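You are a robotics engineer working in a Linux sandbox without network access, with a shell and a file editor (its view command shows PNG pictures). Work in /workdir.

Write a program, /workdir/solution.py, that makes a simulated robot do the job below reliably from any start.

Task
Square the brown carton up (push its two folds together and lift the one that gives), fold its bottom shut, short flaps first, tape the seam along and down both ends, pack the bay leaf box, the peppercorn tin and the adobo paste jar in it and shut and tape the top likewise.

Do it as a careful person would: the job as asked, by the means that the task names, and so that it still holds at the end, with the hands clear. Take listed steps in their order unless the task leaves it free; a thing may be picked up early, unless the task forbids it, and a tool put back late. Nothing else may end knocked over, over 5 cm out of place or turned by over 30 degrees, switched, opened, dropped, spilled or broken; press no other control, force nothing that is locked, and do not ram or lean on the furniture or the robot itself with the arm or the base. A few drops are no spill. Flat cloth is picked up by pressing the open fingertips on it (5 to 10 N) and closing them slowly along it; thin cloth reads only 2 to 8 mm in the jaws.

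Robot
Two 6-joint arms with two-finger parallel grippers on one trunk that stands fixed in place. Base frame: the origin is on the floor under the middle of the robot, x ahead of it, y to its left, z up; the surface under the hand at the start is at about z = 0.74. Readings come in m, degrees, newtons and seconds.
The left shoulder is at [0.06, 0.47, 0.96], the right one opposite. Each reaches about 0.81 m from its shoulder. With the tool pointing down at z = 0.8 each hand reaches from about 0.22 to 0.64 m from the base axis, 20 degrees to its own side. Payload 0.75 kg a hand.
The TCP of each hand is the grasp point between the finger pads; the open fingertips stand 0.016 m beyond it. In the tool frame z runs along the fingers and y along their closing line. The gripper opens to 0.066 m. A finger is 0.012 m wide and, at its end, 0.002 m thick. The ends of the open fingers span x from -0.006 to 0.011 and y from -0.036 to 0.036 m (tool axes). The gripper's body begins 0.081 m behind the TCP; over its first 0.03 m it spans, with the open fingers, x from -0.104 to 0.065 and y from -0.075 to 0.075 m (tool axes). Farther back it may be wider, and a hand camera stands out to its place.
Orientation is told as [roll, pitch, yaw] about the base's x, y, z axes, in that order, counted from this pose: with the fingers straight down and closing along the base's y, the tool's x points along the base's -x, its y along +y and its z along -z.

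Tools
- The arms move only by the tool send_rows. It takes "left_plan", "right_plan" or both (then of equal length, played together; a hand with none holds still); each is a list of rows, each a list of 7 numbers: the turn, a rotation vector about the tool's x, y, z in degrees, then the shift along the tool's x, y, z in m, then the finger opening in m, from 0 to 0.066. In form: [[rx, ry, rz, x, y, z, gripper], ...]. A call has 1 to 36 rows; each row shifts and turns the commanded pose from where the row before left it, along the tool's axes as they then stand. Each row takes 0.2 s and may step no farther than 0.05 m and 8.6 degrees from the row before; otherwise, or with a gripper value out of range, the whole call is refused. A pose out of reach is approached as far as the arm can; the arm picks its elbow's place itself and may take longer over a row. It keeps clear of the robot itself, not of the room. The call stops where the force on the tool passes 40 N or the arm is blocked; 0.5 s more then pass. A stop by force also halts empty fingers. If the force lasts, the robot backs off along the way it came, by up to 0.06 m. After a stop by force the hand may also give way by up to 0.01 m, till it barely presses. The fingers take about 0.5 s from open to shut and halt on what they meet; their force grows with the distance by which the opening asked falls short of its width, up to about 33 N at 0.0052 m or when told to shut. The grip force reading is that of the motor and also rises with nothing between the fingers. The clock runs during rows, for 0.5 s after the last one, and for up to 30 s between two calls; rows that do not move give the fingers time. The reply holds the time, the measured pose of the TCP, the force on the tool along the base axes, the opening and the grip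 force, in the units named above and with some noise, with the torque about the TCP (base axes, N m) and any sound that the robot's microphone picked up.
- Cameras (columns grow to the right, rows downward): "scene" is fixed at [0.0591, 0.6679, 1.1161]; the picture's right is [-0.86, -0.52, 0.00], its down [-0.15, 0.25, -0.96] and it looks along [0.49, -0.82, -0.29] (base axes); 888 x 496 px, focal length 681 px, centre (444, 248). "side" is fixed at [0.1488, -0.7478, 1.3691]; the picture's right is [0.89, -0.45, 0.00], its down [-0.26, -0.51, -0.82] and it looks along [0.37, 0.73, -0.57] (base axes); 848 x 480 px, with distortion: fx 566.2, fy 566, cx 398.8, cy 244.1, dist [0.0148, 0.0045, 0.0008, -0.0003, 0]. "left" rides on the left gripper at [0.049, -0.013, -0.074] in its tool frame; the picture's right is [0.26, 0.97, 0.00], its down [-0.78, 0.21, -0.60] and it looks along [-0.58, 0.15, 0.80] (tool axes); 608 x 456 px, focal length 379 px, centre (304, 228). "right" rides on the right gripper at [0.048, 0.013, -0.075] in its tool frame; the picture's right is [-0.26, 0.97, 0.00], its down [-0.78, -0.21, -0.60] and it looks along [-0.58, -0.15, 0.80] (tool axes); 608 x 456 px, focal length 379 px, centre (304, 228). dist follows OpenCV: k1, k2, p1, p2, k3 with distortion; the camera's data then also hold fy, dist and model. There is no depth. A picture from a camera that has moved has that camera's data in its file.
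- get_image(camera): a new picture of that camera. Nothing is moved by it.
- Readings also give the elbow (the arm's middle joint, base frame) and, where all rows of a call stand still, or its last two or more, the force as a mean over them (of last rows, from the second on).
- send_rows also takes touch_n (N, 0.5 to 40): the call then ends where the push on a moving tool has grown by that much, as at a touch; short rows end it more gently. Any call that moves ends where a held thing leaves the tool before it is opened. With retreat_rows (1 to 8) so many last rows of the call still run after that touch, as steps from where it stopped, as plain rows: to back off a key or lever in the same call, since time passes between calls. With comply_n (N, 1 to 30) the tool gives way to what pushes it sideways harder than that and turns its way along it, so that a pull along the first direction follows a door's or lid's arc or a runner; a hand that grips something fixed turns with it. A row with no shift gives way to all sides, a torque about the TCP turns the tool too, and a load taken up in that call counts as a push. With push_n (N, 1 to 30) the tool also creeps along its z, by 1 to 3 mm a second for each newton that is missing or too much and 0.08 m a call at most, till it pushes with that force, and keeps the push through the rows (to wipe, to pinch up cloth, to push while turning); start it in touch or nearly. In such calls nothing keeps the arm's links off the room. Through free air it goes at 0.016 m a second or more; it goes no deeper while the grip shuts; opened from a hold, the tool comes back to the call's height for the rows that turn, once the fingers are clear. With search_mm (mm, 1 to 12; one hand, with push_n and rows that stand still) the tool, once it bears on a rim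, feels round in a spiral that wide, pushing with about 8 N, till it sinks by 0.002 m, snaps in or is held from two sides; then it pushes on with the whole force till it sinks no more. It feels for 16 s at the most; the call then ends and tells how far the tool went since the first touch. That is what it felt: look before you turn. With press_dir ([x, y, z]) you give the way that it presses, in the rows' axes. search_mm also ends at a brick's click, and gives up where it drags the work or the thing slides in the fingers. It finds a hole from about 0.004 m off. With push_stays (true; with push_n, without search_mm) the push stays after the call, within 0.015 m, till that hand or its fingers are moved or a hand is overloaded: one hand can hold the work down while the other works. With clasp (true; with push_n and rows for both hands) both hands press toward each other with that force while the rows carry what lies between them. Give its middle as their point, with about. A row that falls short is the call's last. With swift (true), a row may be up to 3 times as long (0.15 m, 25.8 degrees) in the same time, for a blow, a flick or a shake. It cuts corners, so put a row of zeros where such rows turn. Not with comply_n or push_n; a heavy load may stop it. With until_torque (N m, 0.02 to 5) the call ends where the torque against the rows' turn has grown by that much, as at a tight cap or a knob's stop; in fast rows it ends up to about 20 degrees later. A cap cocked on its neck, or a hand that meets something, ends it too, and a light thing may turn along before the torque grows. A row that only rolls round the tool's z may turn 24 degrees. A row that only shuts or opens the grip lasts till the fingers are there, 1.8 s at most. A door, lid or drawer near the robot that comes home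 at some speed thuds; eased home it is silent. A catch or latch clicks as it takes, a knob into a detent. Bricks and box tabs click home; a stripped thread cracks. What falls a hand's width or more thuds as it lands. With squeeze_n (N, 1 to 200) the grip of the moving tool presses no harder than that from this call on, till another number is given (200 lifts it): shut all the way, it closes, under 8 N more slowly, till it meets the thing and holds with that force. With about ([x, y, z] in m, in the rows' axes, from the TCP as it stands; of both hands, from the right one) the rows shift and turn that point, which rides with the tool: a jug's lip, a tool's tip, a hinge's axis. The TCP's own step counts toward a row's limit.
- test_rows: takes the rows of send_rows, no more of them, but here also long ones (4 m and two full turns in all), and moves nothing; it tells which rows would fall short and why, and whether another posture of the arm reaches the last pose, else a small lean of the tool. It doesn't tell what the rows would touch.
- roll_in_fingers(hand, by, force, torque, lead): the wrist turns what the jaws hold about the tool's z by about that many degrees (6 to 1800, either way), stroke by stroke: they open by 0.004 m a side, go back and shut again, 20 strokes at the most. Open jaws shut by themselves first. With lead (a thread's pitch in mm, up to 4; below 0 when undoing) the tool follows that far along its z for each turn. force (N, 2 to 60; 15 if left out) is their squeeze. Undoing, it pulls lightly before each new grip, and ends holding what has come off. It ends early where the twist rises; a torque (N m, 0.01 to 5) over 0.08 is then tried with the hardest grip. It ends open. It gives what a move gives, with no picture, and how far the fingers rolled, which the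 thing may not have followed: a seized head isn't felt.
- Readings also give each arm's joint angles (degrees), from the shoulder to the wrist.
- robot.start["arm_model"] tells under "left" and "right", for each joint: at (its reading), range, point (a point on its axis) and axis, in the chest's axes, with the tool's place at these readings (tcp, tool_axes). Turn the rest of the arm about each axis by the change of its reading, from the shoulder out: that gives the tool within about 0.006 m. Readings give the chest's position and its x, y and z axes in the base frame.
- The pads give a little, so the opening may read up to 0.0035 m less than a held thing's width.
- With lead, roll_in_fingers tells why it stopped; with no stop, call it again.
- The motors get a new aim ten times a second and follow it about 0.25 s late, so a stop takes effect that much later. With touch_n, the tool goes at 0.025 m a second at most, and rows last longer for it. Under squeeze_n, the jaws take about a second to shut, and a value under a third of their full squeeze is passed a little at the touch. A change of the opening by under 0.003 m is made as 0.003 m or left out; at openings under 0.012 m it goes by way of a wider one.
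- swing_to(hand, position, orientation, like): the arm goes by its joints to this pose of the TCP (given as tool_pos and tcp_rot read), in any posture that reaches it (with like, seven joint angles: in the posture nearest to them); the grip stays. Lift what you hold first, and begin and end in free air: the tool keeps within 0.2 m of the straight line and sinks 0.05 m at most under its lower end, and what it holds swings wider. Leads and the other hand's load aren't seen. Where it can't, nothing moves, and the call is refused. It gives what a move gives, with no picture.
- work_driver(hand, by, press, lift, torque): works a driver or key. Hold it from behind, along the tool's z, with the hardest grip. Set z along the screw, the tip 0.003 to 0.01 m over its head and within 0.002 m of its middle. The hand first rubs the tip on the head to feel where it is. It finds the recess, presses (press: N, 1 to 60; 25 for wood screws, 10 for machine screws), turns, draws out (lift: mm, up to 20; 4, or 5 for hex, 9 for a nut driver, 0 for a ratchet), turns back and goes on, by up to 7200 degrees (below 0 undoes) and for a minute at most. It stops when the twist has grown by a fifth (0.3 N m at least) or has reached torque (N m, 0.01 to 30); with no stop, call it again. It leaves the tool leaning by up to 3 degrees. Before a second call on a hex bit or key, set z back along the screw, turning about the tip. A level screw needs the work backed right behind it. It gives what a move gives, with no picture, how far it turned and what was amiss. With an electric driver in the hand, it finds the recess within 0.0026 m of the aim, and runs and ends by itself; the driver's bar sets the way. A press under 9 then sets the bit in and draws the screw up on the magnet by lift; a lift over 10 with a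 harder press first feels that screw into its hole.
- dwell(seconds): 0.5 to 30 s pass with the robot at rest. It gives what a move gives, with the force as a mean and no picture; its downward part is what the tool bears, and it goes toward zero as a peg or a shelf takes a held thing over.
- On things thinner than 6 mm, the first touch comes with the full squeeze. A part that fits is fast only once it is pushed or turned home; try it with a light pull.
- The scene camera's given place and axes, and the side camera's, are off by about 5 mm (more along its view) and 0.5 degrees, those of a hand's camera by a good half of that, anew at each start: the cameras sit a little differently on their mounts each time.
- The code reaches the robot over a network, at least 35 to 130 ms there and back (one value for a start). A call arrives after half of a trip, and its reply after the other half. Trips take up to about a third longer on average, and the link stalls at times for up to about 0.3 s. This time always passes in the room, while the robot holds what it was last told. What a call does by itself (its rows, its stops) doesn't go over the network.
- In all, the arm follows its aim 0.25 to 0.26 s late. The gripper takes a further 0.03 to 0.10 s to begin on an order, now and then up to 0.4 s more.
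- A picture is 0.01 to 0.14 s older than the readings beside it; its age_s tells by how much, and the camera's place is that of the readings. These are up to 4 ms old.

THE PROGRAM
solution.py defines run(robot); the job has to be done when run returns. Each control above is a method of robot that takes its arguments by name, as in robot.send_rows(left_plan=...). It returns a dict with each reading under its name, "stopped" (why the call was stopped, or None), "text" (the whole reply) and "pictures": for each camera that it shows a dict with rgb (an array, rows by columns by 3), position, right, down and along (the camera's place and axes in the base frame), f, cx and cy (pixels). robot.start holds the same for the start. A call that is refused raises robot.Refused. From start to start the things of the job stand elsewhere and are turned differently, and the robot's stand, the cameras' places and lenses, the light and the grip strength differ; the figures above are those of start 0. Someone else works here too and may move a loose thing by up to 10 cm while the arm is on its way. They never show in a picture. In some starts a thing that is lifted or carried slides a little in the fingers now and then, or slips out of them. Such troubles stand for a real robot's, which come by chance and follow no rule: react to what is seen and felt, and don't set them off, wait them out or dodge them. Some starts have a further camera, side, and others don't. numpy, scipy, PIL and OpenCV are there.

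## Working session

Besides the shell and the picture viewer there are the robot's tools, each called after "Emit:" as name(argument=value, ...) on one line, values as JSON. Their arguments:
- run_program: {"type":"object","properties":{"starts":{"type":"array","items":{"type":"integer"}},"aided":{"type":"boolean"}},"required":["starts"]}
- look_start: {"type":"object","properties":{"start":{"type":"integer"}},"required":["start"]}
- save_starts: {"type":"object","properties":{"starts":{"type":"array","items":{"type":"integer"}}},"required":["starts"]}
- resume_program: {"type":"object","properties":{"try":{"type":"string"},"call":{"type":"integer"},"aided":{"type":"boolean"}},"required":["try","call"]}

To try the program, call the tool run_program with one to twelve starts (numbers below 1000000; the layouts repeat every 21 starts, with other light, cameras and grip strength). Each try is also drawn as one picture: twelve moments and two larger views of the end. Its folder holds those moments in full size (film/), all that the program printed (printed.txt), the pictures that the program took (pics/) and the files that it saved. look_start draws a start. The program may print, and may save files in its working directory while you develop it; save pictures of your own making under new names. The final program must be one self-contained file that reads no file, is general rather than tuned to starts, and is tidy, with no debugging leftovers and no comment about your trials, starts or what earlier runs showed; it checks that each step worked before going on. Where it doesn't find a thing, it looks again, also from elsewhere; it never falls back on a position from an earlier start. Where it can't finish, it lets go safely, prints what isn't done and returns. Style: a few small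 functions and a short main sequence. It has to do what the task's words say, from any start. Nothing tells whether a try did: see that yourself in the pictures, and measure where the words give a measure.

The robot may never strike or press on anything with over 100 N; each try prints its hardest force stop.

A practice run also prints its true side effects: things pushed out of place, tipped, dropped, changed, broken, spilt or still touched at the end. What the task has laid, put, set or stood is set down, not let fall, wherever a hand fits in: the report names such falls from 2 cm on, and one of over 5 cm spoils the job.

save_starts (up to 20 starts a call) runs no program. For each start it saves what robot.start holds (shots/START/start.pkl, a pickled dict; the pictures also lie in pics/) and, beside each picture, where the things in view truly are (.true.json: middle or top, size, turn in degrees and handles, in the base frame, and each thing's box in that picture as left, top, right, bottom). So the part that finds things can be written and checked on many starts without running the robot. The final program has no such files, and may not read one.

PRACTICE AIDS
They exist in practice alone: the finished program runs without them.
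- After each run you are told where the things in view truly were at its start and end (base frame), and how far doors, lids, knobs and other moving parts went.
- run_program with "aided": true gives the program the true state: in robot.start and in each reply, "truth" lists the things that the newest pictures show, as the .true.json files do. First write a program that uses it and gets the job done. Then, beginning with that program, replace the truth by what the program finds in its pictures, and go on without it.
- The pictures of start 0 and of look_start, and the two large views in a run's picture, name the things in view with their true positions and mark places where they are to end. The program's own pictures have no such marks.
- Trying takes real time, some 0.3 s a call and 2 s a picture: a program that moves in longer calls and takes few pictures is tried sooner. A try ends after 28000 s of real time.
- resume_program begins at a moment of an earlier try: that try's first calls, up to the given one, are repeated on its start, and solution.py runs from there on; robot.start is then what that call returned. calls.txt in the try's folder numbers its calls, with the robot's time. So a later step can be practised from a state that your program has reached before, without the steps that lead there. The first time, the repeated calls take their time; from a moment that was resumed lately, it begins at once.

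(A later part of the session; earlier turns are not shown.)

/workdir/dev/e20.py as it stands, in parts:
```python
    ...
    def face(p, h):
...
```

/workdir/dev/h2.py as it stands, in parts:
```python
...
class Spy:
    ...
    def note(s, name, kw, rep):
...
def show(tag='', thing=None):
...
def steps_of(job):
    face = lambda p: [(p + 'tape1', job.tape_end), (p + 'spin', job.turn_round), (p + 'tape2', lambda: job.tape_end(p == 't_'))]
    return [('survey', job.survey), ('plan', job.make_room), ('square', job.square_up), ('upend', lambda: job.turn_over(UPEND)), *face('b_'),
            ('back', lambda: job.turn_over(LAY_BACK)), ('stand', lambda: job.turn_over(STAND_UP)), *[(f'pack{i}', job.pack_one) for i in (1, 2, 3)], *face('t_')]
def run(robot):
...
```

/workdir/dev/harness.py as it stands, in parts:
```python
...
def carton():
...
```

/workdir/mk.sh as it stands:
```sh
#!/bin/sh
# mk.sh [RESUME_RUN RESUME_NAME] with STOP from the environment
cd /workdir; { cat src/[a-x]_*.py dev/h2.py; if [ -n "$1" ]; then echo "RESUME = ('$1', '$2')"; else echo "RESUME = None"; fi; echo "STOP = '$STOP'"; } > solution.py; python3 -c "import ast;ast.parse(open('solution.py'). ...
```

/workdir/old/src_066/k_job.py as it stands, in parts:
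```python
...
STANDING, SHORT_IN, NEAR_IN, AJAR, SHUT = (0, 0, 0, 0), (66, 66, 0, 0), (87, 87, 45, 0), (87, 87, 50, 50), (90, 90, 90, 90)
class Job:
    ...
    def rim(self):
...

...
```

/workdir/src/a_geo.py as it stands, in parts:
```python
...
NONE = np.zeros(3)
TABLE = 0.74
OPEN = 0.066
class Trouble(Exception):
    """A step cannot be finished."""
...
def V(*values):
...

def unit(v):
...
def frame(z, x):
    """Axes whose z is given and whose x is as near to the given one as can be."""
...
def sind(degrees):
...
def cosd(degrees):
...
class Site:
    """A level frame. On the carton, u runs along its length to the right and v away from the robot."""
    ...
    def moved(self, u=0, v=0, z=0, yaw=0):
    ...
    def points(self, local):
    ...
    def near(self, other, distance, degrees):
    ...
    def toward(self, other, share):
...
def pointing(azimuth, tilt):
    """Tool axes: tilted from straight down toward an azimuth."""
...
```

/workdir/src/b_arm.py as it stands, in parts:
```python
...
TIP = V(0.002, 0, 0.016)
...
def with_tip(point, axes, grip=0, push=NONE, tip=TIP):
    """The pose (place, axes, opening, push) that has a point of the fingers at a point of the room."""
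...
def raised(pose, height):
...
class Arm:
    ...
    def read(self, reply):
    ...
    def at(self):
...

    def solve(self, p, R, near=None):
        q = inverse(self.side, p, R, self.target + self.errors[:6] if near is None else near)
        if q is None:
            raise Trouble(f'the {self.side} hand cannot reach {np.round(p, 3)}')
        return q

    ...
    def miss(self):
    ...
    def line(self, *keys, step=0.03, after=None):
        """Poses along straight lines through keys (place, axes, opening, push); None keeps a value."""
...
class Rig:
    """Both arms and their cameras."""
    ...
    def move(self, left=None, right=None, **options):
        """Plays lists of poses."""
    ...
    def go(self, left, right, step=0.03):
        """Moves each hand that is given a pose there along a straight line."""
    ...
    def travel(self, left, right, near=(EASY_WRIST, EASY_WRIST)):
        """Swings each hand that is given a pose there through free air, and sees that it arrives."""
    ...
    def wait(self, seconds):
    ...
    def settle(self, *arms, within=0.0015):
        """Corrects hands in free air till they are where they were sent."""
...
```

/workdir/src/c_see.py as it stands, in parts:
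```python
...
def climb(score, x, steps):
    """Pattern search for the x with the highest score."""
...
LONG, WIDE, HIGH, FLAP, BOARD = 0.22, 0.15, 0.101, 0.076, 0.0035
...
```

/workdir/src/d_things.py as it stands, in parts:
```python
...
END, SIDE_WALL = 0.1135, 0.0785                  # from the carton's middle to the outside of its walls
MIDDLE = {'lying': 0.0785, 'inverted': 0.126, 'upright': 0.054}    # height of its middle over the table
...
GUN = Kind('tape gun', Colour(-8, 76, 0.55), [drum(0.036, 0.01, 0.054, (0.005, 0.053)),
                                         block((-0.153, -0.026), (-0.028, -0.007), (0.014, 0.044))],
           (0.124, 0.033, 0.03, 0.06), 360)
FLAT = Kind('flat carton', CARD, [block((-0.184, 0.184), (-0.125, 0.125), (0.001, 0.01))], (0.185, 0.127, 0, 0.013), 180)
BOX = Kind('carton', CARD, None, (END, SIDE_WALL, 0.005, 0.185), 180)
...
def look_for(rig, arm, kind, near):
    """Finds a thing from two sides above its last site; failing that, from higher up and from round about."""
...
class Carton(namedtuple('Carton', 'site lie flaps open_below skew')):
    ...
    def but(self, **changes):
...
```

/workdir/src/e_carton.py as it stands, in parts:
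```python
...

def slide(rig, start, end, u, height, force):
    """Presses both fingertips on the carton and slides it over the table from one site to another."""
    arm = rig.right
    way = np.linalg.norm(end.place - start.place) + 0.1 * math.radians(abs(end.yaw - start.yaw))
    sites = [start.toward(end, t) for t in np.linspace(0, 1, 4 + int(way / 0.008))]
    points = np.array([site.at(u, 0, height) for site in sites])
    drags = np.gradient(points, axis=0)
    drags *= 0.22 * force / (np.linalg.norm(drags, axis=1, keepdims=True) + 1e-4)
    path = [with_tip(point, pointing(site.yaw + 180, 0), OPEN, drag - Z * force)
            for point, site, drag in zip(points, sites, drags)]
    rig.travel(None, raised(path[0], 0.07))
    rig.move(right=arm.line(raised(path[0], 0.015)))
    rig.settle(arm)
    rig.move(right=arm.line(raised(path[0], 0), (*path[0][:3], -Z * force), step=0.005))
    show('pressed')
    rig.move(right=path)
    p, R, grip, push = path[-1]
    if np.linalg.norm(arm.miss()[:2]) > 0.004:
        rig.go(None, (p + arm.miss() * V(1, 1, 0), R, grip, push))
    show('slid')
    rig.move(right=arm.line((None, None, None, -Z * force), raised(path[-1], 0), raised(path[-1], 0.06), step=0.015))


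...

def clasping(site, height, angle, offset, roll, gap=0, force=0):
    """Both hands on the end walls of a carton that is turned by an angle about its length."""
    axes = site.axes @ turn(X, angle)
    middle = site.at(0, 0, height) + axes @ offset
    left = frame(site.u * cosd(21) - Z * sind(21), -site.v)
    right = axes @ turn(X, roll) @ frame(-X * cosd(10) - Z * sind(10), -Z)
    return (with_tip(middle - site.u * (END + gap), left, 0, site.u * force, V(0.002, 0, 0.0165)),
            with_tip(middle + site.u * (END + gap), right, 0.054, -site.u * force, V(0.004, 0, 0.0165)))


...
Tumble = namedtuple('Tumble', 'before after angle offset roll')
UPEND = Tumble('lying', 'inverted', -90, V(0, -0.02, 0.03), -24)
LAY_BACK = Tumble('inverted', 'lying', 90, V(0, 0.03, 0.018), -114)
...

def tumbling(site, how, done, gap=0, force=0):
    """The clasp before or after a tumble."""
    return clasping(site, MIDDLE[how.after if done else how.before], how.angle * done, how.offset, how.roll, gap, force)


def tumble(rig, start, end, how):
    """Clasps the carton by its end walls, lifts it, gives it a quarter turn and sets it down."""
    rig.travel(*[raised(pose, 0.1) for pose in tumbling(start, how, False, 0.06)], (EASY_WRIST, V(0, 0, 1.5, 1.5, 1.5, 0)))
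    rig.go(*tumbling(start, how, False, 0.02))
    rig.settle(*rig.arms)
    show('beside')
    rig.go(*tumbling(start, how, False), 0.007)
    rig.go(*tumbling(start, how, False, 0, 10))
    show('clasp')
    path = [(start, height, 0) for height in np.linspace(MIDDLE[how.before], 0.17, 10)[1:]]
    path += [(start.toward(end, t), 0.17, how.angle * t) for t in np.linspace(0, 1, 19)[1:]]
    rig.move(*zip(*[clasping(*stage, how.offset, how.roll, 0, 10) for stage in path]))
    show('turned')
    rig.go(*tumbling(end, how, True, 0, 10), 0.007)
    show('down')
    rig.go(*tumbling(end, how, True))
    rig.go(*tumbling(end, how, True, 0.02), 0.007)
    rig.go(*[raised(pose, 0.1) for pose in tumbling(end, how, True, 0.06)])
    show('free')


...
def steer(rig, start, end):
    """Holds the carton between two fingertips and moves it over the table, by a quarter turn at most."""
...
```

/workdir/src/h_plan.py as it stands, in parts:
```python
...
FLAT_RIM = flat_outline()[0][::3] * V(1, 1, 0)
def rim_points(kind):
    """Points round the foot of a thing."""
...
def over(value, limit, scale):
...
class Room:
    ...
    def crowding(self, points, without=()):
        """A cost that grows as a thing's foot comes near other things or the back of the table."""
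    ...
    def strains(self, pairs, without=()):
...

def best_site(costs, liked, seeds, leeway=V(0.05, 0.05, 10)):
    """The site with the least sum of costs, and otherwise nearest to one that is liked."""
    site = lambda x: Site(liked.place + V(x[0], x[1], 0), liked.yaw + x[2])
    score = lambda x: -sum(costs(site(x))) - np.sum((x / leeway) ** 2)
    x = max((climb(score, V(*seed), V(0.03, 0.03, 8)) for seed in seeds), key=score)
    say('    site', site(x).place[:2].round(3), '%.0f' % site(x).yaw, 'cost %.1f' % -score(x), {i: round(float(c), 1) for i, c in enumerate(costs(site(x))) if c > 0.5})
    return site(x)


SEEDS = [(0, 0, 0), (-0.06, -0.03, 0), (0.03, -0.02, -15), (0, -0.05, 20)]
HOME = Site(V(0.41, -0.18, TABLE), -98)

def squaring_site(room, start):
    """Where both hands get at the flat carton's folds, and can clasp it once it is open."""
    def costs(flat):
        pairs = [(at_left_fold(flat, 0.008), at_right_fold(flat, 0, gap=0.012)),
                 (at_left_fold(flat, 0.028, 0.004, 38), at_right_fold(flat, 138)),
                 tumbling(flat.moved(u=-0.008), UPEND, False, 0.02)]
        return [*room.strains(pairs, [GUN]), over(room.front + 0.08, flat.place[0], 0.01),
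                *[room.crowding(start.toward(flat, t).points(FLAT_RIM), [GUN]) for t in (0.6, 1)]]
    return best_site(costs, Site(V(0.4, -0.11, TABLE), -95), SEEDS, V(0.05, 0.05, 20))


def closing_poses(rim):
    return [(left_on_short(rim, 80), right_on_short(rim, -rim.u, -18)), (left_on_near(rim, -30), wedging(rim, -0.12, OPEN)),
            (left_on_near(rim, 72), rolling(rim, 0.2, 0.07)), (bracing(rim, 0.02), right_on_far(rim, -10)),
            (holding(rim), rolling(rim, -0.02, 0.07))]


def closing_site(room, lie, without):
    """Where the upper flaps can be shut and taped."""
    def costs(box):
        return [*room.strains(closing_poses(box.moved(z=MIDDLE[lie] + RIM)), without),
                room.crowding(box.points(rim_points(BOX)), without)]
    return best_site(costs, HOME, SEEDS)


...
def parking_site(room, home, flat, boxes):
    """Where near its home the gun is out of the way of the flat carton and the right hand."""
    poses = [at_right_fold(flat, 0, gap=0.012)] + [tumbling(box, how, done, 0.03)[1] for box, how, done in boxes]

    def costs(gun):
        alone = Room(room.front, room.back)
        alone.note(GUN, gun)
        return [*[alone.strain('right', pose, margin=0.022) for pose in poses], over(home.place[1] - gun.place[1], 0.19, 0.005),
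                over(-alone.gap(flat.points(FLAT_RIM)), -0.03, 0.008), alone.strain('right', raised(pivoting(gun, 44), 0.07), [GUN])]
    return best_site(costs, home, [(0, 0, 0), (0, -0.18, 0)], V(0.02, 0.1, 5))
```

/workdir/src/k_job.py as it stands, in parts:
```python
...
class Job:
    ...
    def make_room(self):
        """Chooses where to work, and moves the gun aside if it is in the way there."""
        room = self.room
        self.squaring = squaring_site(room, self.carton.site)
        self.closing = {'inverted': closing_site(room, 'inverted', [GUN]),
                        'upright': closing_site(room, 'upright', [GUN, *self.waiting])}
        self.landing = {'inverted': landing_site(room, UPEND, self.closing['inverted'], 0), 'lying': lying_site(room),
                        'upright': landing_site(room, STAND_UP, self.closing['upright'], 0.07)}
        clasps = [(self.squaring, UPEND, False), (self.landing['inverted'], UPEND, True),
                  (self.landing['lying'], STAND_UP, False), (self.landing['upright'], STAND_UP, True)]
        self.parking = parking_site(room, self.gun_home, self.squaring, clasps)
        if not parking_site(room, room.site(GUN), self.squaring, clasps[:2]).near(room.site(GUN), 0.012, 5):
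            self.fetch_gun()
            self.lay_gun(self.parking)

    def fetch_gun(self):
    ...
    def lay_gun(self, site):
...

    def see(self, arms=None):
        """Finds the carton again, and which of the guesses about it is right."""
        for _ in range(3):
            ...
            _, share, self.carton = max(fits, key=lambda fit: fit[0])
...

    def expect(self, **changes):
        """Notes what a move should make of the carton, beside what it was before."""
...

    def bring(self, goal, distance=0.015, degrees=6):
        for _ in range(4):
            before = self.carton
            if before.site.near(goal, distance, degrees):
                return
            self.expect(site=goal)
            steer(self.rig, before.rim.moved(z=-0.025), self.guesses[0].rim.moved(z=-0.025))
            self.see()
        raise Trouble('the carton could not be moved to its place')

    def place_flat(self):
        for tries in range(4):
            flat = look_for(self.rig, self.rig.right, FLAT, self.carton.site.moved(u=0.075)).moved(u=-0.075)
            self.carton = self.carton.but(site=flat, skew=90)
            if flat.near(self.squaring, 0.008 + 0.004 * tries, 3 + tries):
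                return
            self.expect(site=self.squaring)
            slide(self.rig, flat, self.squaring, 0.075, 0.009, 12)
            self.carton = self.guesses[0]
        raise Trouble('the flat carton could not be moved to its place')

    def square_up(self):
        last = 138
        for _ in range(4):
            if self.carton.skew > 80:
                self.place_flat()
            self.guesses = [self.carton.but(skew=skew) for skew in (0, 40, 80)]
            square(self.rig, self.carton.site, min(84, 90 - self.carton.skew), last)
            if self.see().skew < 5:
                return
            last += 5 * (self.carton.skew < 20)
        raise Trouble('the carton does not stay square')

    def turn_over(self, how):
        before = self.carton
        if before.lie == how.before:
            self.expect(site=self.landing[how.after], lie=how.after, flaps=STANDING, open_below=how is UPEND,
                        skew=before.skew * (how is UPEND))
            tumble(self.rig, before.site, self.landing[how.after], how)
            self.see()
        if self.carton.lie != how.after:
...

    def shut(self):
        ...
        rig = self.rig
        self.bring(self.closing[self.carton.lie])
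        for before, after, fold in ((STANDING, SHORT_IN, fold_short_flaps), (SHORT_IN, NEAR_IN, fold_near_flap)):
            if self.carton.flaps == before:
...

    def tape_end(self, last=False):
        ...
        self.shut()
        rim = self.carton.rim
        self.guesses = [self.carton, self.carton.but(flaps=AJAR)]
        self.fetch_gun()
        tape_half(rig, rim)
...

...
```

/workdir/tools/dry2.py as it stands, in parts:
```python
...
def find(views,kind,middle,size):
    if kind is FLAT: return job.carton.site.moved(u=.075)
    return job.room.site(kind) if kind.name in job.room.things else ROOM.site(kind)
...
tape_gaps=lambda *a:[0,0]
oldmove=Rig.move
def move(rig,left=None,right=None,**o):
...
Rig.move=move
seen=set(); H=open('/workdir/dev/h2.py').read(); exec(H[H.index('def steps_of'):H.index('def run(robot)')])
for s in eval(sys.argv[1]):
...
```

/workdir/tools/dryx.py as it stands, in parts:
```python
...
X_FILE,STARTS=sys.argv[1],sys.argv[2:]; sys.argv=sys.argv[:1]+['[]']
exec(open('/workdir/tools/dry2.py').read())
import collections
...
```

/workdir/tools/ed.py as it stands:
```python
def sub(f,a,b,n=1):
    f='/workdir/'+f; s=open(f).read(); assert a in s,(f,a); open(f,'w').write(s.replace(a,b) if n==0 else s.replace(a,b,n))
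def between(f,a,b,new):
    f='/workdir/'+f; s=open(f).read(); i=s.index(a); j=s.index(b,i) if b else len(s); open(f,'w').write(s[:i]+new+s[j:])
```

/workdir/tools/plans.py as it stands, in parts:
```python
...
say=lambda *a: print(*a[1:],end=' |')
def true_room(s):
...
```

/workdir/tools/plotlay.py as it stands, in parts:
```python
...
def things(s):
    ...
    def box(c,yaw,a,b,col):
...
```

```bash
cd /workdir; cat > /tmp/e.py <<'E'
exec(open('/workdir/tools/ed.py').read())
between('src/e_carton.py','def slide(','def clasping(','''def slide(rig, flat, place):
    """Presses both fingertips on the middle of the flat carton and slides it over the table."""
    arm, down, way = rig.right, -8 * Z, place - flat.place
    start = with_tip(flat.at(0.075, 0, 0.0125), pointing(flat.yaw + 180, 0), OPEN)
    rig.travel(None, raised(start, 0.07))
    rig.go(None, raised(start, 0.015))
    rig.settle(arm)
    rig.move(right=arm.line(start, (None, None, None, down), step=0.005))
    rig.go(None, (start[0] + way, None, None, down + 2 * unit(way)), 0.008)
    rig.go(None, (arm.goal[0] + arm.miss() * V(1, 1, 0),), 0.008)
    show('slid')
    above = (*arm.at, OPEN, NONE)
    rig.move(right=arm.line(above, raised(above, 0.06), step=0.015))


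LEFT_EDGE, RIGHT_EDGE = V(-0.002, 0, 0.016), V(0.0025, -OPEN / 2, 0.016)


def at_left_fold(flat, gap=0, height=-0.001, tilt=24, push=NONE):
    """The shut fingers, tilted so that with one corner on the table the other is as high as the crease."""
    axes = frame(flat.u * sind(tilt) - Z * cosd(tilt), -flat.u)
    return with_tip(flat.at(-0.12 - gap, 0, height), axes, 0, push, V(0.007, 0, 0.016))


def at_right_fold(flat, angle, push=NONE, gap=0, lift=0):
    """The outer finger on the right fold, when the walls have risen by an angle."""
    tilt, depth = np.interp(angle, (30, 75), (25, 16)), np.interp(angle, (12, 45), (-0.0035, 0.004))
    fold = flat.at(0.112 + WIDE * cosd(angle) + gap, 0, 0.005 + WIDE * sind(angle) + lift)
    axes = frame(-flat.u * sind(tilt) - Z * cosd(tilt), -flat.v)
    return with_tip(fold, axes, OPEN, push, RIGHT_EDGE - Z * depth)


def squeezing(flat, angle, lift=0, tilt=24, force=21):
    """Both hands pushing the two folds together along the line between them."""
    force = np.interp(angle, (12, 22, 45, 90), (force, 12, 6, 4))
    push = force * unit(flat.axes @ V(LONG + WIDE * cosd(angle), 0, WIDE * sind(angle)))
    down = -Z * np.interp(angle, (15, 30), (5, 1))
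    return (at_left_fold(flat, tilt=np.interp(angle, (30, 75), (tilt, 38)), push=flat.u * (push @ flat.u) + down),
            at_right_fold(flat, angle, -push, lift=np.interp(angle, (15, 60), (lift, -0.003))))


def meet_right_fold(rig, flat, height):
    """Brings the right fingertip against its fold at just a height; returns the lift that it takes to get there."""
    lift = height - TABLE - 0.0082
    for _ in range(5):
        rig.go(None, at_right_fold(flat, 0, gap=0.02, lift=lift), 0.005)
        rig.go(None, at_right_fold(flat, 0, lift=lift), 0.005)
        wrong = rig.right.point(RIGHT_EDGE)[2] - height
        say('    meet %.1f' % (wrong * 1000))
        if abs(wrong) < 0.0007:
            break
        lift -= 0.8 * wrong
    return lift


def spring_open(rig, flat):
    """Pushes the folds together at their creases and lifts the right one till it gives; returns how the fingers are set."""
    span = lambda: np.linalg.norm(rig.right.point(RIGHT_EDGE) - rig.left.point(LEFT_EDGE))
    rig.go(None, at_right_fold(flat, 0, -4 * Z, gap=0.023, lift=-0.009), 0.004)
    table = np.clip(rig.right.point(RIGHT_EDGE)[2] - 0.00085, TABLE - 0.004, TABLE + 0.004)
    for height, tilt, force in ((0.0093, 24, 21), (0.0085, 21, 24), (0.0102, 24, 26), (0.009, 27, 26)):
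        lift = meet_right_fold(rig, flat, table + height)
        rig.go(*squeezing(flat, 0, lift, tilt, force))
        before = span()
        rig.move(*zip(*[squeezing(flat, angle, lift, tilt, force) for angle in range(2, 17, 2)]))
        show('probe table %.1f span %.1f shrink %.1f' % ((table - TABLE) * 1000, before * 1000, (before - span()) * 1000))
        if 0.0025 < before - span() < 0.009:
            return lift, tilt
        rig.move(*zip(*[squeezing(flat, angle, lift, tilt, force * angle / 16) for angle in range(14, -1, -2)]))
    raise Trouble('the folds did not give')


def square(rig, flat, first):
    """Raises the walls of the lying carton from an angle to well past square, from which they spring back."""
    left, right = rig.left, rig.right
    rig.travel(at_left_fold(flat, 0.01, 0.09), at_right_fold(flat, first, gap=0.015, lift=0.09))
    rig.go(at_left_fold(flat, 0.008, 0.012), at_right_fold(flat, first, gap=0.015, lift=0.01), 0.02)
    rig.settle(left, right)
    rig.go(at_left_fold(flat, 0.008, push=-5 * Z), at_right_fold(flat, first, gap=0.015), 0.004)
    flat, setting = flat.moved(u=-0.008), ()
    if first < 6:
        first, setting = 16, spring_open(rig, flat)
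    else:
        rig.go(None, at_right_fold(flat, first), 0.005)
        rig.go(*squeezing(flat, first))
    for angles in (range(2, 31, 2), range(33, 85, 3)):
        if angles[-1] > first:
            rig.move(*zip(*[squeezing(flat, angle, *setting) for angle in angles if angle > first]))
            show('arc')
            if max(np.linalg.norm(arm.miss()) for arm in rig.arms) > 0.022:
                raise Trouble('the walls did not rise with the fingers')
    pressing = lambda angle: at_right_fold(flat, angle, lift=-0.004, push=(
        -Z * np.interp(angle, (85, 95, 105, 120), (10, 7, 4, 2.5)) - flat.u * np.interp(angle, (85, 105), (2, 0))))
    rig.go(None, pressing(84))
    show('press')
    rig.move(left=left.line(*[at_left_fold(flat, gap, height, 38) for gap, height in ((0.01, 0.006), (0.04, 0.09), (0.15, 0.17))]))
    rig.move(right=[pressing(angle) for angle in np.linspace(87, 138, 18)])
    rig.wait(6)
    show('over')
    rig.move(right=[at_right_fold(flat, angle, lift=0.002) for angle in np.linspace(135, 90, 16)])
    rig.move(right=right.line(at_right_fold(flat, 90, gap=0.004, lift=0.01),
                              at_right_fold(flat, 90, gap=0.02, lift=0.07), step=0.012))
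    show('free')


''')
sub('src/e_carton.py',"frame(site.u * cosd(21) - Z * sind(21), -site.v)","frame(site.u * cosd(9) - Z * sind(9), -site.v)")
between('src/e_carton.py',"UPEND = Tumble","def tumbling",'''UPEND = Tumble('lying', 'inverted', -90, V(0, -0.02, 0.04), -24)
SHIFT = Tumble('inverted', 'inverted', 0, V(0, 0.03, 0.02), -114)
LAY_BACK = Tumble('inverted', 'lying', 90, V(0, 0.04, 0.018), -114)
STAND_UP = Tumble('lying', 'upright', 90, V(0, 0.032, 0.035), -114)


''')
between('src/e_carton.py',"    show('beside')","    rig.go(*tumbling(end, how, True, 0, 10), 0.007)",'''    rig.go(*tumbling(start, how, False), 0.007)
    rig.go(*tumbling(start, how, False, 0, 10))
    lifting = [(start, height, 0) for height in np.linspace(MIDDLE[how.before], 0.17, 10)[1:]]
    turning = [(start.toward(end, t), 0.17, how.angle * t) for t in np.linspace(0, 1, 19)[1:]]
    for stages in (lifting[:3], lifting[3:], turning):
        check_clasp(rig)
        rig.move(*zip(*[clasping(*stage, how.offset, how.roll, 0, 10) for stage in stages]))
    check_clasp(rig)
''')
sub('src/e_carton.py','def tumble(rig, start, end, how):','''def check_clasp(rig):
    span = np.linalg.norm(rig.right.point(TIP) - rig.left.point(TIP))
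    show('clasp %.0f' % (span * 1000))
    if span < 2 * END - 0.012:
        raise Trouble('the carton has slipped from between the hands')


def tumble(rig, start, end, how):''')
sub('src/b_arm.py','''    def solve(self''','''    def point(self, local):
        """Where a point of the tool is."""
        p, R = self.at
        return p + R @ local

    def solve(self''')
between('src/h_plan.py','def best_site(','SEEDS =','''def best_site(costs, liked, seeds, leeway=V(0.05, 0.05, 10), present=None):
    """The site with the least sum of costs, and otherwise nearest to one that is liked; the present one if that will do."""
    site = lambda x: Site(liked.place + V(x[0], x[1], 0), liked.yaw + x[2])
    score = lambda x: -sum(costs(site(x))) - np.sum((x / leeway) ** 2)
    x = max((climb(score, V(*seed), V(0.03, 0.03, 8)) for seed in seeds), key=score)
    say('    site', site(x).place[:2].round(3), '%.0f' % site(x).yaw, 'cost %.1f' % -score(x), {i: round(float(c), 1) for i, c in enumerate(costs(site(x))) if c > 0.5}, present and 'present %.1f' % -score(V(*(present.place - liked.place)[:2], present.yaw - liked.yaw)) or '')
    if present and score(V(*(present.place - liked.place)[:2], present.yaw - liked.yaw)) > score(x) - 1.5:
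        return present
    return site(x)


''')
between('src/h_plan.py','def squaring_site(','def closing_poses','''def squaring_site(room, start, without=()):
    """Where, turned as it is, both hands get at the flat carton's folds and can clasp it once it is open."""
    def costs(flat):
        pairs = [(at_left_fold(flat, 0.008), at_right_fold(flat, 0, gap=0.015)),
                 (at_left_fold(flat, 0.018, 0.004, 38), at_right_fold(flat, 138)),
                 tumbling(flat.moved(u=-0.008), UPEND, False, 0.02)]
        return [*room.strains(pairs, without), over(room.front + 0.08, flat.place[0], 0.01),
                *[room.crowding(start.toward(flat, t).points(FLAT_RIM), without) for t in (0.6, 1)]]
    return best_site(costs, Site(V(0.4, -0.11, TABLE), start.yaw), SEEDS[:2], V(0.05, 0.05, 0.01), start)


''')
sub('src/h_plan.py',"def closing_site(room, lie, without):","def closing_site(room, lie, without, present=None):")
sub('src/h_plan.py',"""                room.crowding(box.points(rim_points(BOX)), without)]
    return best_site(costs, HOME, SEEDS)""","""                room.crowding(box.points(rim_points(BOX)), without)]
    return best_site(costs, HOME, SEEDS, present=present)""")
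sub('src/h_plan.py',"at_right_fold(flat, 0, gap=0.012)] + [","at_right_fold(flat, 0, gap=0.015)] + [")
sub('src/k_job.py',"squaring_site(room, self.carton.site)","squaring_site(room, self.carton.site, [GUN])")
sub('src/k_job.py',"self.squaring = squaring","squaring = squaring"); sub('src/k_job.py',"clasps = [(self.squaring,","clasps = [(squaring,")
sub('src/k_job.py',"self.gun_home, self.squaring, clasps","self.gun_home, squaring, clasps"); sub('src/k_job.py',"room.site(GUN), self.squaring, clasps","room.site(GUN), squaring, clasps")
between('src/k_job.py','    def bring(','    def turn_over(','''    def bring(self, goal, distance=0.015, degrees=6):
        """Moves the carton to a site: carries it while it is still limp, and steers it over the table once it is stiff."""
        for _ in range(4):
            before = self.carton
            if before.site.near(goal, distance, degrees):
                return
            self.expect(site=goal)
            if before.open_below and before.flaps != SHUT:
                tumble(self.rig, before.site, goal, SHIFT)
            else:
                steer(self.rig, before.rim.moved(z=-0.025), self.guesses[0].rim.moved(z=-0.025))
            self.see()
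        raise Trouble('the carton could not be moved to its place')

    def place_flat(self):
        for tries in range(4):
            flat = look_for(self.rig, self.rig.right, FLAT, self.carton.site.moved(u=0.075)).moved(u=-0.075)
            self.carton = self.carton.but(site=flat, skew=90)
            goal = squaring_site(self.room, flat)
            if flat.near(goal, 0.006 + 0.004 * tries, 1):
                return
            self.expect(site=goal)
            slide(self.rig, flat, goal.place)
            self.carton = self.guesses[0]
        raise Trouble('the flat carton could not be moved to its place')

    def square_up(self):
        for _ in range(3):
            if self.carton.lie != 'lying' or self.carton.skew < 5:
                return
            if self.carton.skew > 80:
                self.place_flat()
            self.guesses = [self.carton.but(skew=skew) for skew in (0, 40, 85)]
            square(self.rig, self.carton.site, min(84, 90 - self.carton.skew))
            self.see()
        raise Trouble('the carton does not stay square')

    def upend(self):
        self.square_up()
        self.turn_over(UPEND)

''')
sub('src/k_job.py',"        self.bring(self.closing[self.carton.lie])\n","        self.bring(closing_site(self.room, self.carton.lie, [GUN, BOX], self.carton.site))\n")
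sub('dev/h2.py',"('upend', lambda: job.turn_over(UPEND))","('upend', job.upend)")
sub('tools/dry2.py',"oldmove=Rig.move","""_so=spring_open
def spring_open(rig,flat):
    rig.go(None, at_right_fold(flat, 0, -4 * Z, gap=0.023, lift=-0.009), 0.004); rig.go(None, at_right_fold(flat,0)); rig.go(*squeezing(flat,0)); rig.go(*squeezing(flat,16)); return 0,24
oldmove=Rig.move""")
E
python3 /tmp/e.py; cat tools/plans.py; time ./dry
```

```text
exec(open('/workdir/tools/plotlay.py').read().split("if __name__")[0])
say=lambda *a: print(*a[1:],end=' |')
def true_room(s):
    T,c,yaw=things(s); flat=Site(c,yaw); P=flat.points(FLAT_RIM); S=lambda t: Site(V(*t['centre'][:2],TABLE),t['yaw'])
    back=P[:,0].max()+.02
    if 'leaflet' in T: L=S(T['leaflet']); back=max(back,L.at(0,-.0965)[0]-.005-abs(cosd(L.yaw))*.1)
    room=Room(min(.29,P[:,0].min()),back)
    for k in (BAY,TIN,JAR): room.note(k,S(T[k.name]))
    room.note(TRAY,S(T.get('pink tray',T['peppercorn tin'])))
    room.note(GUN,S(T['red tape gun']) if 'red tape gun' in T else Site(flat.at(.26,0)-Y*.13,0))
    return room,flat
if __name__=='__main__':
  for s in range(21):
    room,flat=true_room(s); t=time.time(); print('\n#',s,'back %.2f'%room.back,end=' ')
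    sq=squaring_site(room,flat); a=closing_site(room,'inverted',[GUN]); a=landing_site(room,UPEND,a,0); tu=turning_site(room,.152); print('\n     ',end=''); ly=lying_site(room); b=closing_site(room,'upright',[GUN,BAY,TIN,JAR]); b=landing_site(room,STAND_UP,b,.07)
    print('gun',room.site(GUN).place[:2].round(2),end=' '); parking_site(room,room.site(GUN),sq,[(sq,UPEND,False),(a,UPEND,True),(ly,STAND_UP,False),(b,STAND_UP,True)])
  print('t %.1f'%(time.time()-t))
# 0 t 1055 calls 479 b_spin:steer:171 l j5 12
# 2 t 1053 calls 479 
# 4 t 1060 calls 479 
# 6 t 1030 calls 471 
# 8 t 1007 calls 462 square:square:90 l adobo paste jar -5; square:square:98 l tray 5 adobo paste jar 3; pack1:pick:87 r adobo paste jar -3; pack1:pick:89 r adobo paste jar 3
# 10 t 1083 calls 480 
# 12 t 1034 calls 475 
# 14 t 1014 calls 462 b_spin:steer:171 l j5 11; pack1:pick:87 r peppercorn tin 5
# 16 t 1005 calls 456 
# 18 t 1040 calls 479 
# 20 t 1042 calls 455 
# 1 t 1018 calls 463 b_spin:steer:171 l j5 12; pack1:put_down:100 l carton 8
# 3 t 1047 calls 472 
# 5 t 1062 calls 487 t_tape1:fold_long_flaps:119 l wrist [ 0.13 -0.03  1.02]
# 7 t 1056 calls 472 square:square:78 l span 0.586; square:square:78 r span 0.182; square:square:79 l span 0.584; square:square:79 r span 0.159 jump 25; square:square:81 l tray 6; square:square:81 r span 0.159; square:spring_open:35 r span 0.159; square:spring_open:35 r span 0.177; square:spring_open:35 l tray 6; square:spring_open:35 r span 0.180 jump 25; square:square:90 l tray 6; square:square:90 r span 0.188; square:square:90 l tray 1 peppercorn tin 4 adobo paste jar 5; square:square:98 l tray 4 peppercorn tin 3; upend:tumble:140 r span 0.130; upend:tumble:141 r span 0.131; upend:tumble:14
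# 9 t 1059 calls 472 stand:carton_views:103 l carton 14
# 11 t 1045 calls 472 square:square:90 l bay leaf box -8; square:square:98 l tray 5 bay leaf box -1
# 13 t 1044 calls 479 
# 15 t 1068 calls 472 stand:carton_views:103 l carton 0
# 17 t 1018 calls 463 stand:tumble:154 l bay leaf box 4
# 19 t 1038 calls 463 
real	1m43.602s
user	3m13.797s
sys	0m0.461s
```

```bash
cd /workdir; cat > /tmp/p.py <<'E'
exec(open('/workdir/tools/plans.py').read().split("if __name__=='__main__':\n  for")[0])
for s in range(21):
    room,flat=true_room(s); print('\n#',s,flat.place[:2].round(3),round(flat.yaw),'back %.2f front %.2f'%(room.back,room.front),end=' ')
    sq=squaring_site(room,flat,[GUN]); print('keep' if sq is flat else '',end='')
    if s in(7,8,11): print([(n,x.place[:2].round(2),round(x.yaw)) for n,(k,x) in room.things.items()])
E
python3 /tmp/p.py
```

```text
# 0 [ 0.483 -0.139] -95 back 0.71 front 0.29 [ 0.4  -0.11] -95 cost 0.0 {} present 40.6 |
# 1 [ 0.483 -0.207] -95 back 0.63 front 0.29 [ 0.4   -0.148] -95 cost 0.6 {} present 188.8 |
# 2 [ 0.492 -0.137] -90 back 0.68 front 0.29 [ 0.4  -0.11] -90 cost 0.0 {} present 12.8 |
# 3 [ 0.425 -0.279] -86 back 0.60 front 0.29 [ 0.385 -0.14 ] -86 cost 0.4 {} present 195.7 |
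# 4 [ 0.532 -0.163] -94 back 0.68 front 0.29 [ 0.4   -0.129] -94 cost 0.2 {} present 203.6 |
# 5 [ 0.339 -0.145] -60 back 0.60 front 0.18 [ 0.329 -0.11 ] -60 cost 18.0 {2: 10.0, 4: 5.2, 8: 0.8} present 20.6 |
# 6 [ 0.397 -0.098] -81 back 0.58 front 0.26 [ 0.4  -0.11] -81 cost 0.0 {} present 0.1 |keep
# 7 [ 0.499 -0.201] -119 back 0.67 front 0.26 [ 0.374 -0.121] -119 cost 16.7 {0: 5.8, 1: 4.1, 2: 3.9, 5: 2.3} present 1104.3 |[('bay leaf box', array([0.58, 0.12]), -79), ('peppercorn tin', array([0.5 , 0.12]), -83), ('adobo paste jar', array([0.42, 0.1 ]), -83), ('tray', array([0.5 , 0.12]), -83), ('tape gun', array([ 0.37, -0.56]), 0)]

# 8 [ 0.445 -0.145] -90 back 0.63 front 0.29 [ 0.449 -0.155] -90 cost 6.4 {0: 0.9, 2: 3.6} present 13.1 |[('bay leaf box', array([0.37, 0.21]), 16), ('peppercorn tin', array([0.39, 0.13]), 12), ('adobo paste jar', array([0.4 , 0.06]), 12), ('tray', array([0.39, 0.13]), 12), ('tape gun', array([ 0.46, -0.55]), 0)]

# 9 [ 0.45  -0.248] -82 back 0.63 front 0.29 [ 0.392 -0.208] -82 cost 3.8 {} present 99.9 |
# 10 [ 0.424 -0.038] -91 back 0.64 front 0.29 [ 0.4  -0.11] -91 cost 0.0 {} present 2.3 |
# 11 [ 0.478 -0.206] -101 back 0.66 front 0.29 [ 0.385 -0.11 ] -101 cost 7.4 {2: 7.2} present 247.2 |[('bay leaf box', array([0.47, 0.13]), 79), ('peppercorn tin', array([0.55, 0.11]), 75), ('adobo paste jar', array([0.62, 0.09]), 75), ('tray', array([0.55, 0.11]), 75), ('tape gun', array([ 0.52, -0.66]), 17)]

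# 12 [ 0.495 -0.235] -100 back 0.65 front 0.29 [ 0.37  -0.189] -100 cost 4.4 {2: 1.3} present 525.2 |
# 13 [ 0.495 -0.145] -90 back 0.64 front 0.29 [ 0.396 -0.155] -90 cost 0.9 {} present 67.1 |
# 14 [ 0.414 -0.201] -69 back 0.64 front 0.26 [ 0.423 -0.222] -69 cost 7.3 {0: 0.7, 2: 1.4} present 11.8 |
# 15 [ 0.465 -0.248] -87 back 0.62 front 0.29 [ 0.4   -0.178] -87 cost 1.8 {} present 224.8 |
# 16 [ 0.332 -0.168] -100 back 0.50 front 0.16 [ 0.363 -0.166] -100 cost 1.9 {} present 3.2 |keep
# 17 [ 0.328 -0.218] -91 back 0.55 front 0.20 [ 0.415 -0.185] -91 cost 8.1 {2: 5.4} present 14.0 |
# 18 [ 0.445 -0.097] -80 back 0.63 front 0.29 [ 0.396 -0.136] -80 cost 0.3 {} present 13.4 |
# 19 [ 0.44  -0.232] -81 back 0.69 front 0.29 [ 0.374 -0.136] -81 cost 0.6 {} present 58.4 |
# 20 [ 0.453 -0.116] -71 back 0.68 front 0.29 [ 0.445 -0.099] -71 cost 1.3 {} present 1.3 |keep
```

```bash
cd /workdir; cat > /tmp/e.py <<'E'
exec(open('/workdir/tools/ed.py').read())
between('src/h_plan.py','def squaring_site(','def closing_poses','''def squaring_site(room, start, without=()):
    """Where both hands get at the flat carton's folds and can clasp it once it is open; it is slid there, then swivelled."""
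    def costs(flat):
        pairs = [(at_left_fold(flat, 0.008), at_right_fold(flat, 0, gap=0.015)),
                 (at_left_fold(flat, 0.018, 0.002, 38), at_right_fold(flat, 138)),
                 tumbling(flat.moved(u=-0.008), UPEND, False, 0.02)]
        slid = swivelled(flat, start.yaw - flat.yaw)
        return [*room.strains(pairs, without), over(room.front + 0.08, flat.place[0], 0.01), 1.5 * (abs(flat.yaw - start.yaw) > 0.1),
                *[room.crowding(site.points(FLAT_RIM), without) for site in (start.toward(slid, 0.6), slid, flat)]]
    seeds = [(0, -0.03, start.yaw + 95), (-0.03, -0.07, start.yaw + 95), *SEEDS]
    return best_site(costs, Site(V(0.4, -0.11, TABLE), -95), seeds, V(0.05, 0.05, 20), start)


''')
sub('src/e_carton.py','LEFT_EDGE, RIGHT_EDGE =','''def swivelled(flat, degrees):
    """The flat carton's site after a turn about the middle of where it bears on the table."""
    return flat.moved(u=0.06, yaw=degrees).moved(u=-0.06)


def swivel(rig, flat, degrees):
    """Turns the flat carton by pushing on an edge of its right end."""
    side = -np.sign(degrees)
    at = lambda angle, gap=0: with_tip(swivelled(flat, angle).at(0.215, side * (0.132 + gap), 0.004), pointing(flat.yaw + 180, 0))
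    rig.travel(None, raised(at(0, 0.015), 0.08))
    rig.go(None, raised(at(0, 0.015), 0.015))
    rig.settle(rig.right)
    rig.go(None, at(0, 0.015), 0.005)
    rig.move(right=rig.right.line(*[at(angle) for angle in np.linspace(0, degrees, 6)], at(degrees, 0.01), step=0.006))
    show('swivelled %.0f' % degrees)
    rig.go(None, raised(rig.right.pose, 0.08), 0.02)


LEFT_EDGE, RIGHT_EDGE =''')
between('src/k_job.py','    def place_flat(','    def square_up(','''    def place_flat(self):
        for tries in range(7):
            flat = look_for(self.rig, self.rig.right, FLAT, self.carton.site.moved(u=0.075)).moved(u=-0.075)
            self.carton = self.carton.but(site=flat, skew=90)
            goal = squaring_site(self.room, flat)
            if flat.near(goal, 0.006 + 0.002 * tries, 2 + 0.5 * tries):
                return
            slid = swivelled(goal, flat.yaw - goal.yaw)
            if abs(goal.yaw - flat.yaw) > 2 and flat.near(slid, 0.025, 1):
                self.expect(site=swivelled(flat, goal.yaw - flat.yaw))
                swivel(self.rig, flat, goal.yaw - flat.yaw)
            else:
                self.expect(site=slid)
                slide(self.rig, flat, slid.place)
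            self.carton = self.guesses[0]
        raise Trouble('the flat carton could not be moved to its place')

''')
E
python3 /tmp/e.py; sed -i '/if s in(7,8,11)/d' /tmp/p.py; time python3 /tmp/p.py
```

```text
# 0 [ 0.483 -0.139] -95 back 0.71 front 0.29 [ 0.4  -0.11] -95 cost 0.0 {} present 40.6 |
# 1 [ 0.483 -0.207] -95 back 0.63 front 0.29 [ 0.4   -0.148] -95 cost 0.6 {} present 190.4 |
# 2 [ 0.492 -0.137] -90 back 0.68 front 0.29 [ 0.4  -0.11] -90 cost 0.1 {} present 12.9 |
# 3 [ 0.425 -0.279] -86 back 0.60 front 0.29 [ 0.378 -0.132] -86 cost 0.6 {} present 199.4 |
# 4 [ 0.532 -0.163] -94 back 0.68 front 0.29 [ 0.4   -0.131] -94 cost 0.2 {} present 205.2 |
# 5 [ 0.339 -0.145] -60 back 0.60 front 0.18 [ 0.385 -0.148] -91 cost 2.6 {7: 1.5} present 23.5 |
# 6 [ 0.397 -0.098] -81 back 0.58 front 0.26 [ 0.4  -0.11] -81 cost 0.5 {} present 0.6 |keep
# 7 [ 0.499 -0.201] -119 back 0.67 front 0.26 [ 0.363 -0.125] -84 cost 2.5 {7: 1.5} present 1106.3 |
# 8 [ 0.445 -0.145] -90 back 0.63 front 0.29 [ 0.374 -0.185] -79 cost 5.1 {7: 1.5} present 13.2 |
# 9 [ 0.45  -0.248] -82 back 0.63 front 0.29 [ 0.392 -0.208] -82 cost 4.3 {} present 102.1 |
# 10 [ 0.424 -0.038] -91 back 0.64 front 0.29 [ 0.4  -0.11] -91 cost 0.0 {} present 2.4 |
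# 11 [ 0.478 -0.206] -101 back 0.66 front 0.29 [ 0.385 -0.17 ] -101 cost 1.8 {} present 247.6 |
# 12 [ 0.495 -0.235] -100 back 0.65 front 0.29 [ 0.374 -0.145] -82 cost 2.8 {7: 1.5} present 525.6 |
# 13 [ 0.495 -0.145] -90 back 0.64 front 0.29 [ 0.396 -0.156] -90 cost 1.0 {} present 69.2 |
# 14 [ 0.414 -0.201] -69 back 0.64 front 0.26 [ 0.396 -0.208] -87 cost 8.2 {2: 2.4, 7: 1.5} present 15.0 |
# 15 [ 0.465 -0.248] -87 back 0.62 front 0.29 [ 0.396 -0.178] -87 cost 2.0 {} present 230.8 |
# 16 [ 0.332 -0.168] -100 back 0.50 front 0.16 [ 0.362 -0.166] -100 cost 2.0 {} present 3.2 |keep
# 17 [ 0.328 -0.218] -91 back 0.55 front 0.20 [ 0.415 -0.184] -91 cost 8.0 {2: 5.3} present 15.4 |
# 18 [ 0.445 -0.097] -80 back 0.63 front 0.29 [ 0.396 -0.14 ] -80 cost 0.9 {} present 16.0 |
# 19 [ 0.44  -0.232] -81 back 0.69 front 0.29 [ 0.4   -0.155] -81 cost 1.3 {} present 58.8 |
# 20 [ 0.453 -0.116] -71 back 0.68 front 0.29 [ 0.4   -0.113] -95 cost 1.5 {7: 1.5} present 2.8 |keep
real	0m11.670s
user	0m11.728s
sys	0m0.140s
```

```bash
cd /workdir; cat > /tmp/e.py <<'E'
exec(open('/workdir/tools/ed.py').read())
sub('src/k_job.py',"""        rim = self.carton.rim
        self.guesses = [self.carton, self.carton.but(flaps=AJAR)]""","""        rim = self.carton.rim
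        say('    gaps before', tape_gaps(self.views, rim))
        self.guesses = [self.carton, self.carton.but(flaps=AJAR)]""")
sub('src/k_job.py',"    def see(self, arms=None):","""    def return_gun(self):
        while not self.room.note(GUN, look_for(self.rig, self.rig.right, GUN, self.room.site(GUN))).near(self.gun_home, 0.025, 15):
            self.fetch_gun()
            self.lay_gun(self.gun_home)
            raise Trouble('the tape gun was not in its place')

    def see(self, arms=None):""")
sub('dev/h2.py',"*face('t_')]","*face('t_'), ('gun', job.return_gun)]")
sub('tools/dry2.py',"if kind is FLAT: return job.carton.site.moved(u=.075)","if kind is FLAT: return job.carton.site.moved(u=.075)")
E
python3 /tmp/e.py; ./dry; STOP= ./mk.sh
```

```text
# 0 t 1059 calls 481 b_spin:steer:189 l j5 12
# 2 t 1058 calls 481 
# 4 t 1064 calls 481 
# 6 t 1034 calls 473 
# 8 t 1022 calls 471 pack1:pick:87 r adobo paste jar -3; pack1:pick:89 r adobo paste jar 3
# 10 t 1087 calls 482 
# 12 t 1051 calls 484 
# 14 t 1033 calls 471 square:square:108 l peppercorn tin 5; square:square:116 l peppercorn tin 6; b_spin:steer:189 l j5 11; pack1:pick:87 r peppercorn tin 5
# 16 t 1009 calls 458 
# 18 t 1044 calls 481 
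# 20 t 1045 calls 457 
# 1 t 1022 calls 465 b_spin:steer:189 l j5 12; pack1:put_down:100 l carton 8
# 3 t 1052 calls 474 
# 5 t 1050 calls 480 t_tape1:fold_long_flaps:119 l wrist [ 0.13 -0.03  1.02]
# 7 t 1073 calls 481 
# 9 t 1063 calls 474 stand:carton_views:103 l carton 14
# 11 t 1051 calls 474 
# 13 t 1048 calls 481 
# 15 t 1073 calls 474 stand:carton_views:103 l carton 0
# 17 t 1023 calls 465 square:square:108 l bay leaf box -8; square:square:116 l tray 5 bay leaf box -0; stand:tumble:172 l bay leaf box 4
# 19 t 1047 calls 465 
```

```bash
cd /workdir; python3 - <<'E'
exec(open('/workdir/tools/ed.py').read())
sub('src/e_carton.py',"rig.go(*[raised(pose, 0.1) for pose in tumbling(end, how, True, 0.06)])","rig.go(*[raised(pose, 0.125) for pose in tumbling(end, how, True, 0.07)])")
E
python3 tools/dry2.py "[15,9]" & python3 tools/dry2.py "[16,5]"; wait; STOP= ./mk.sh
```

```text
# 16 t 1010 calls 458 
# 5 t 1050 calls 480 b_spin:steer:189 l j5 12; t_tape1:fold_long_flaps:119 l wrist [ 0.13 -0.03  1.02]
# 15 t 1073 calls 474 
# 9 t 1064 calls 474 
```

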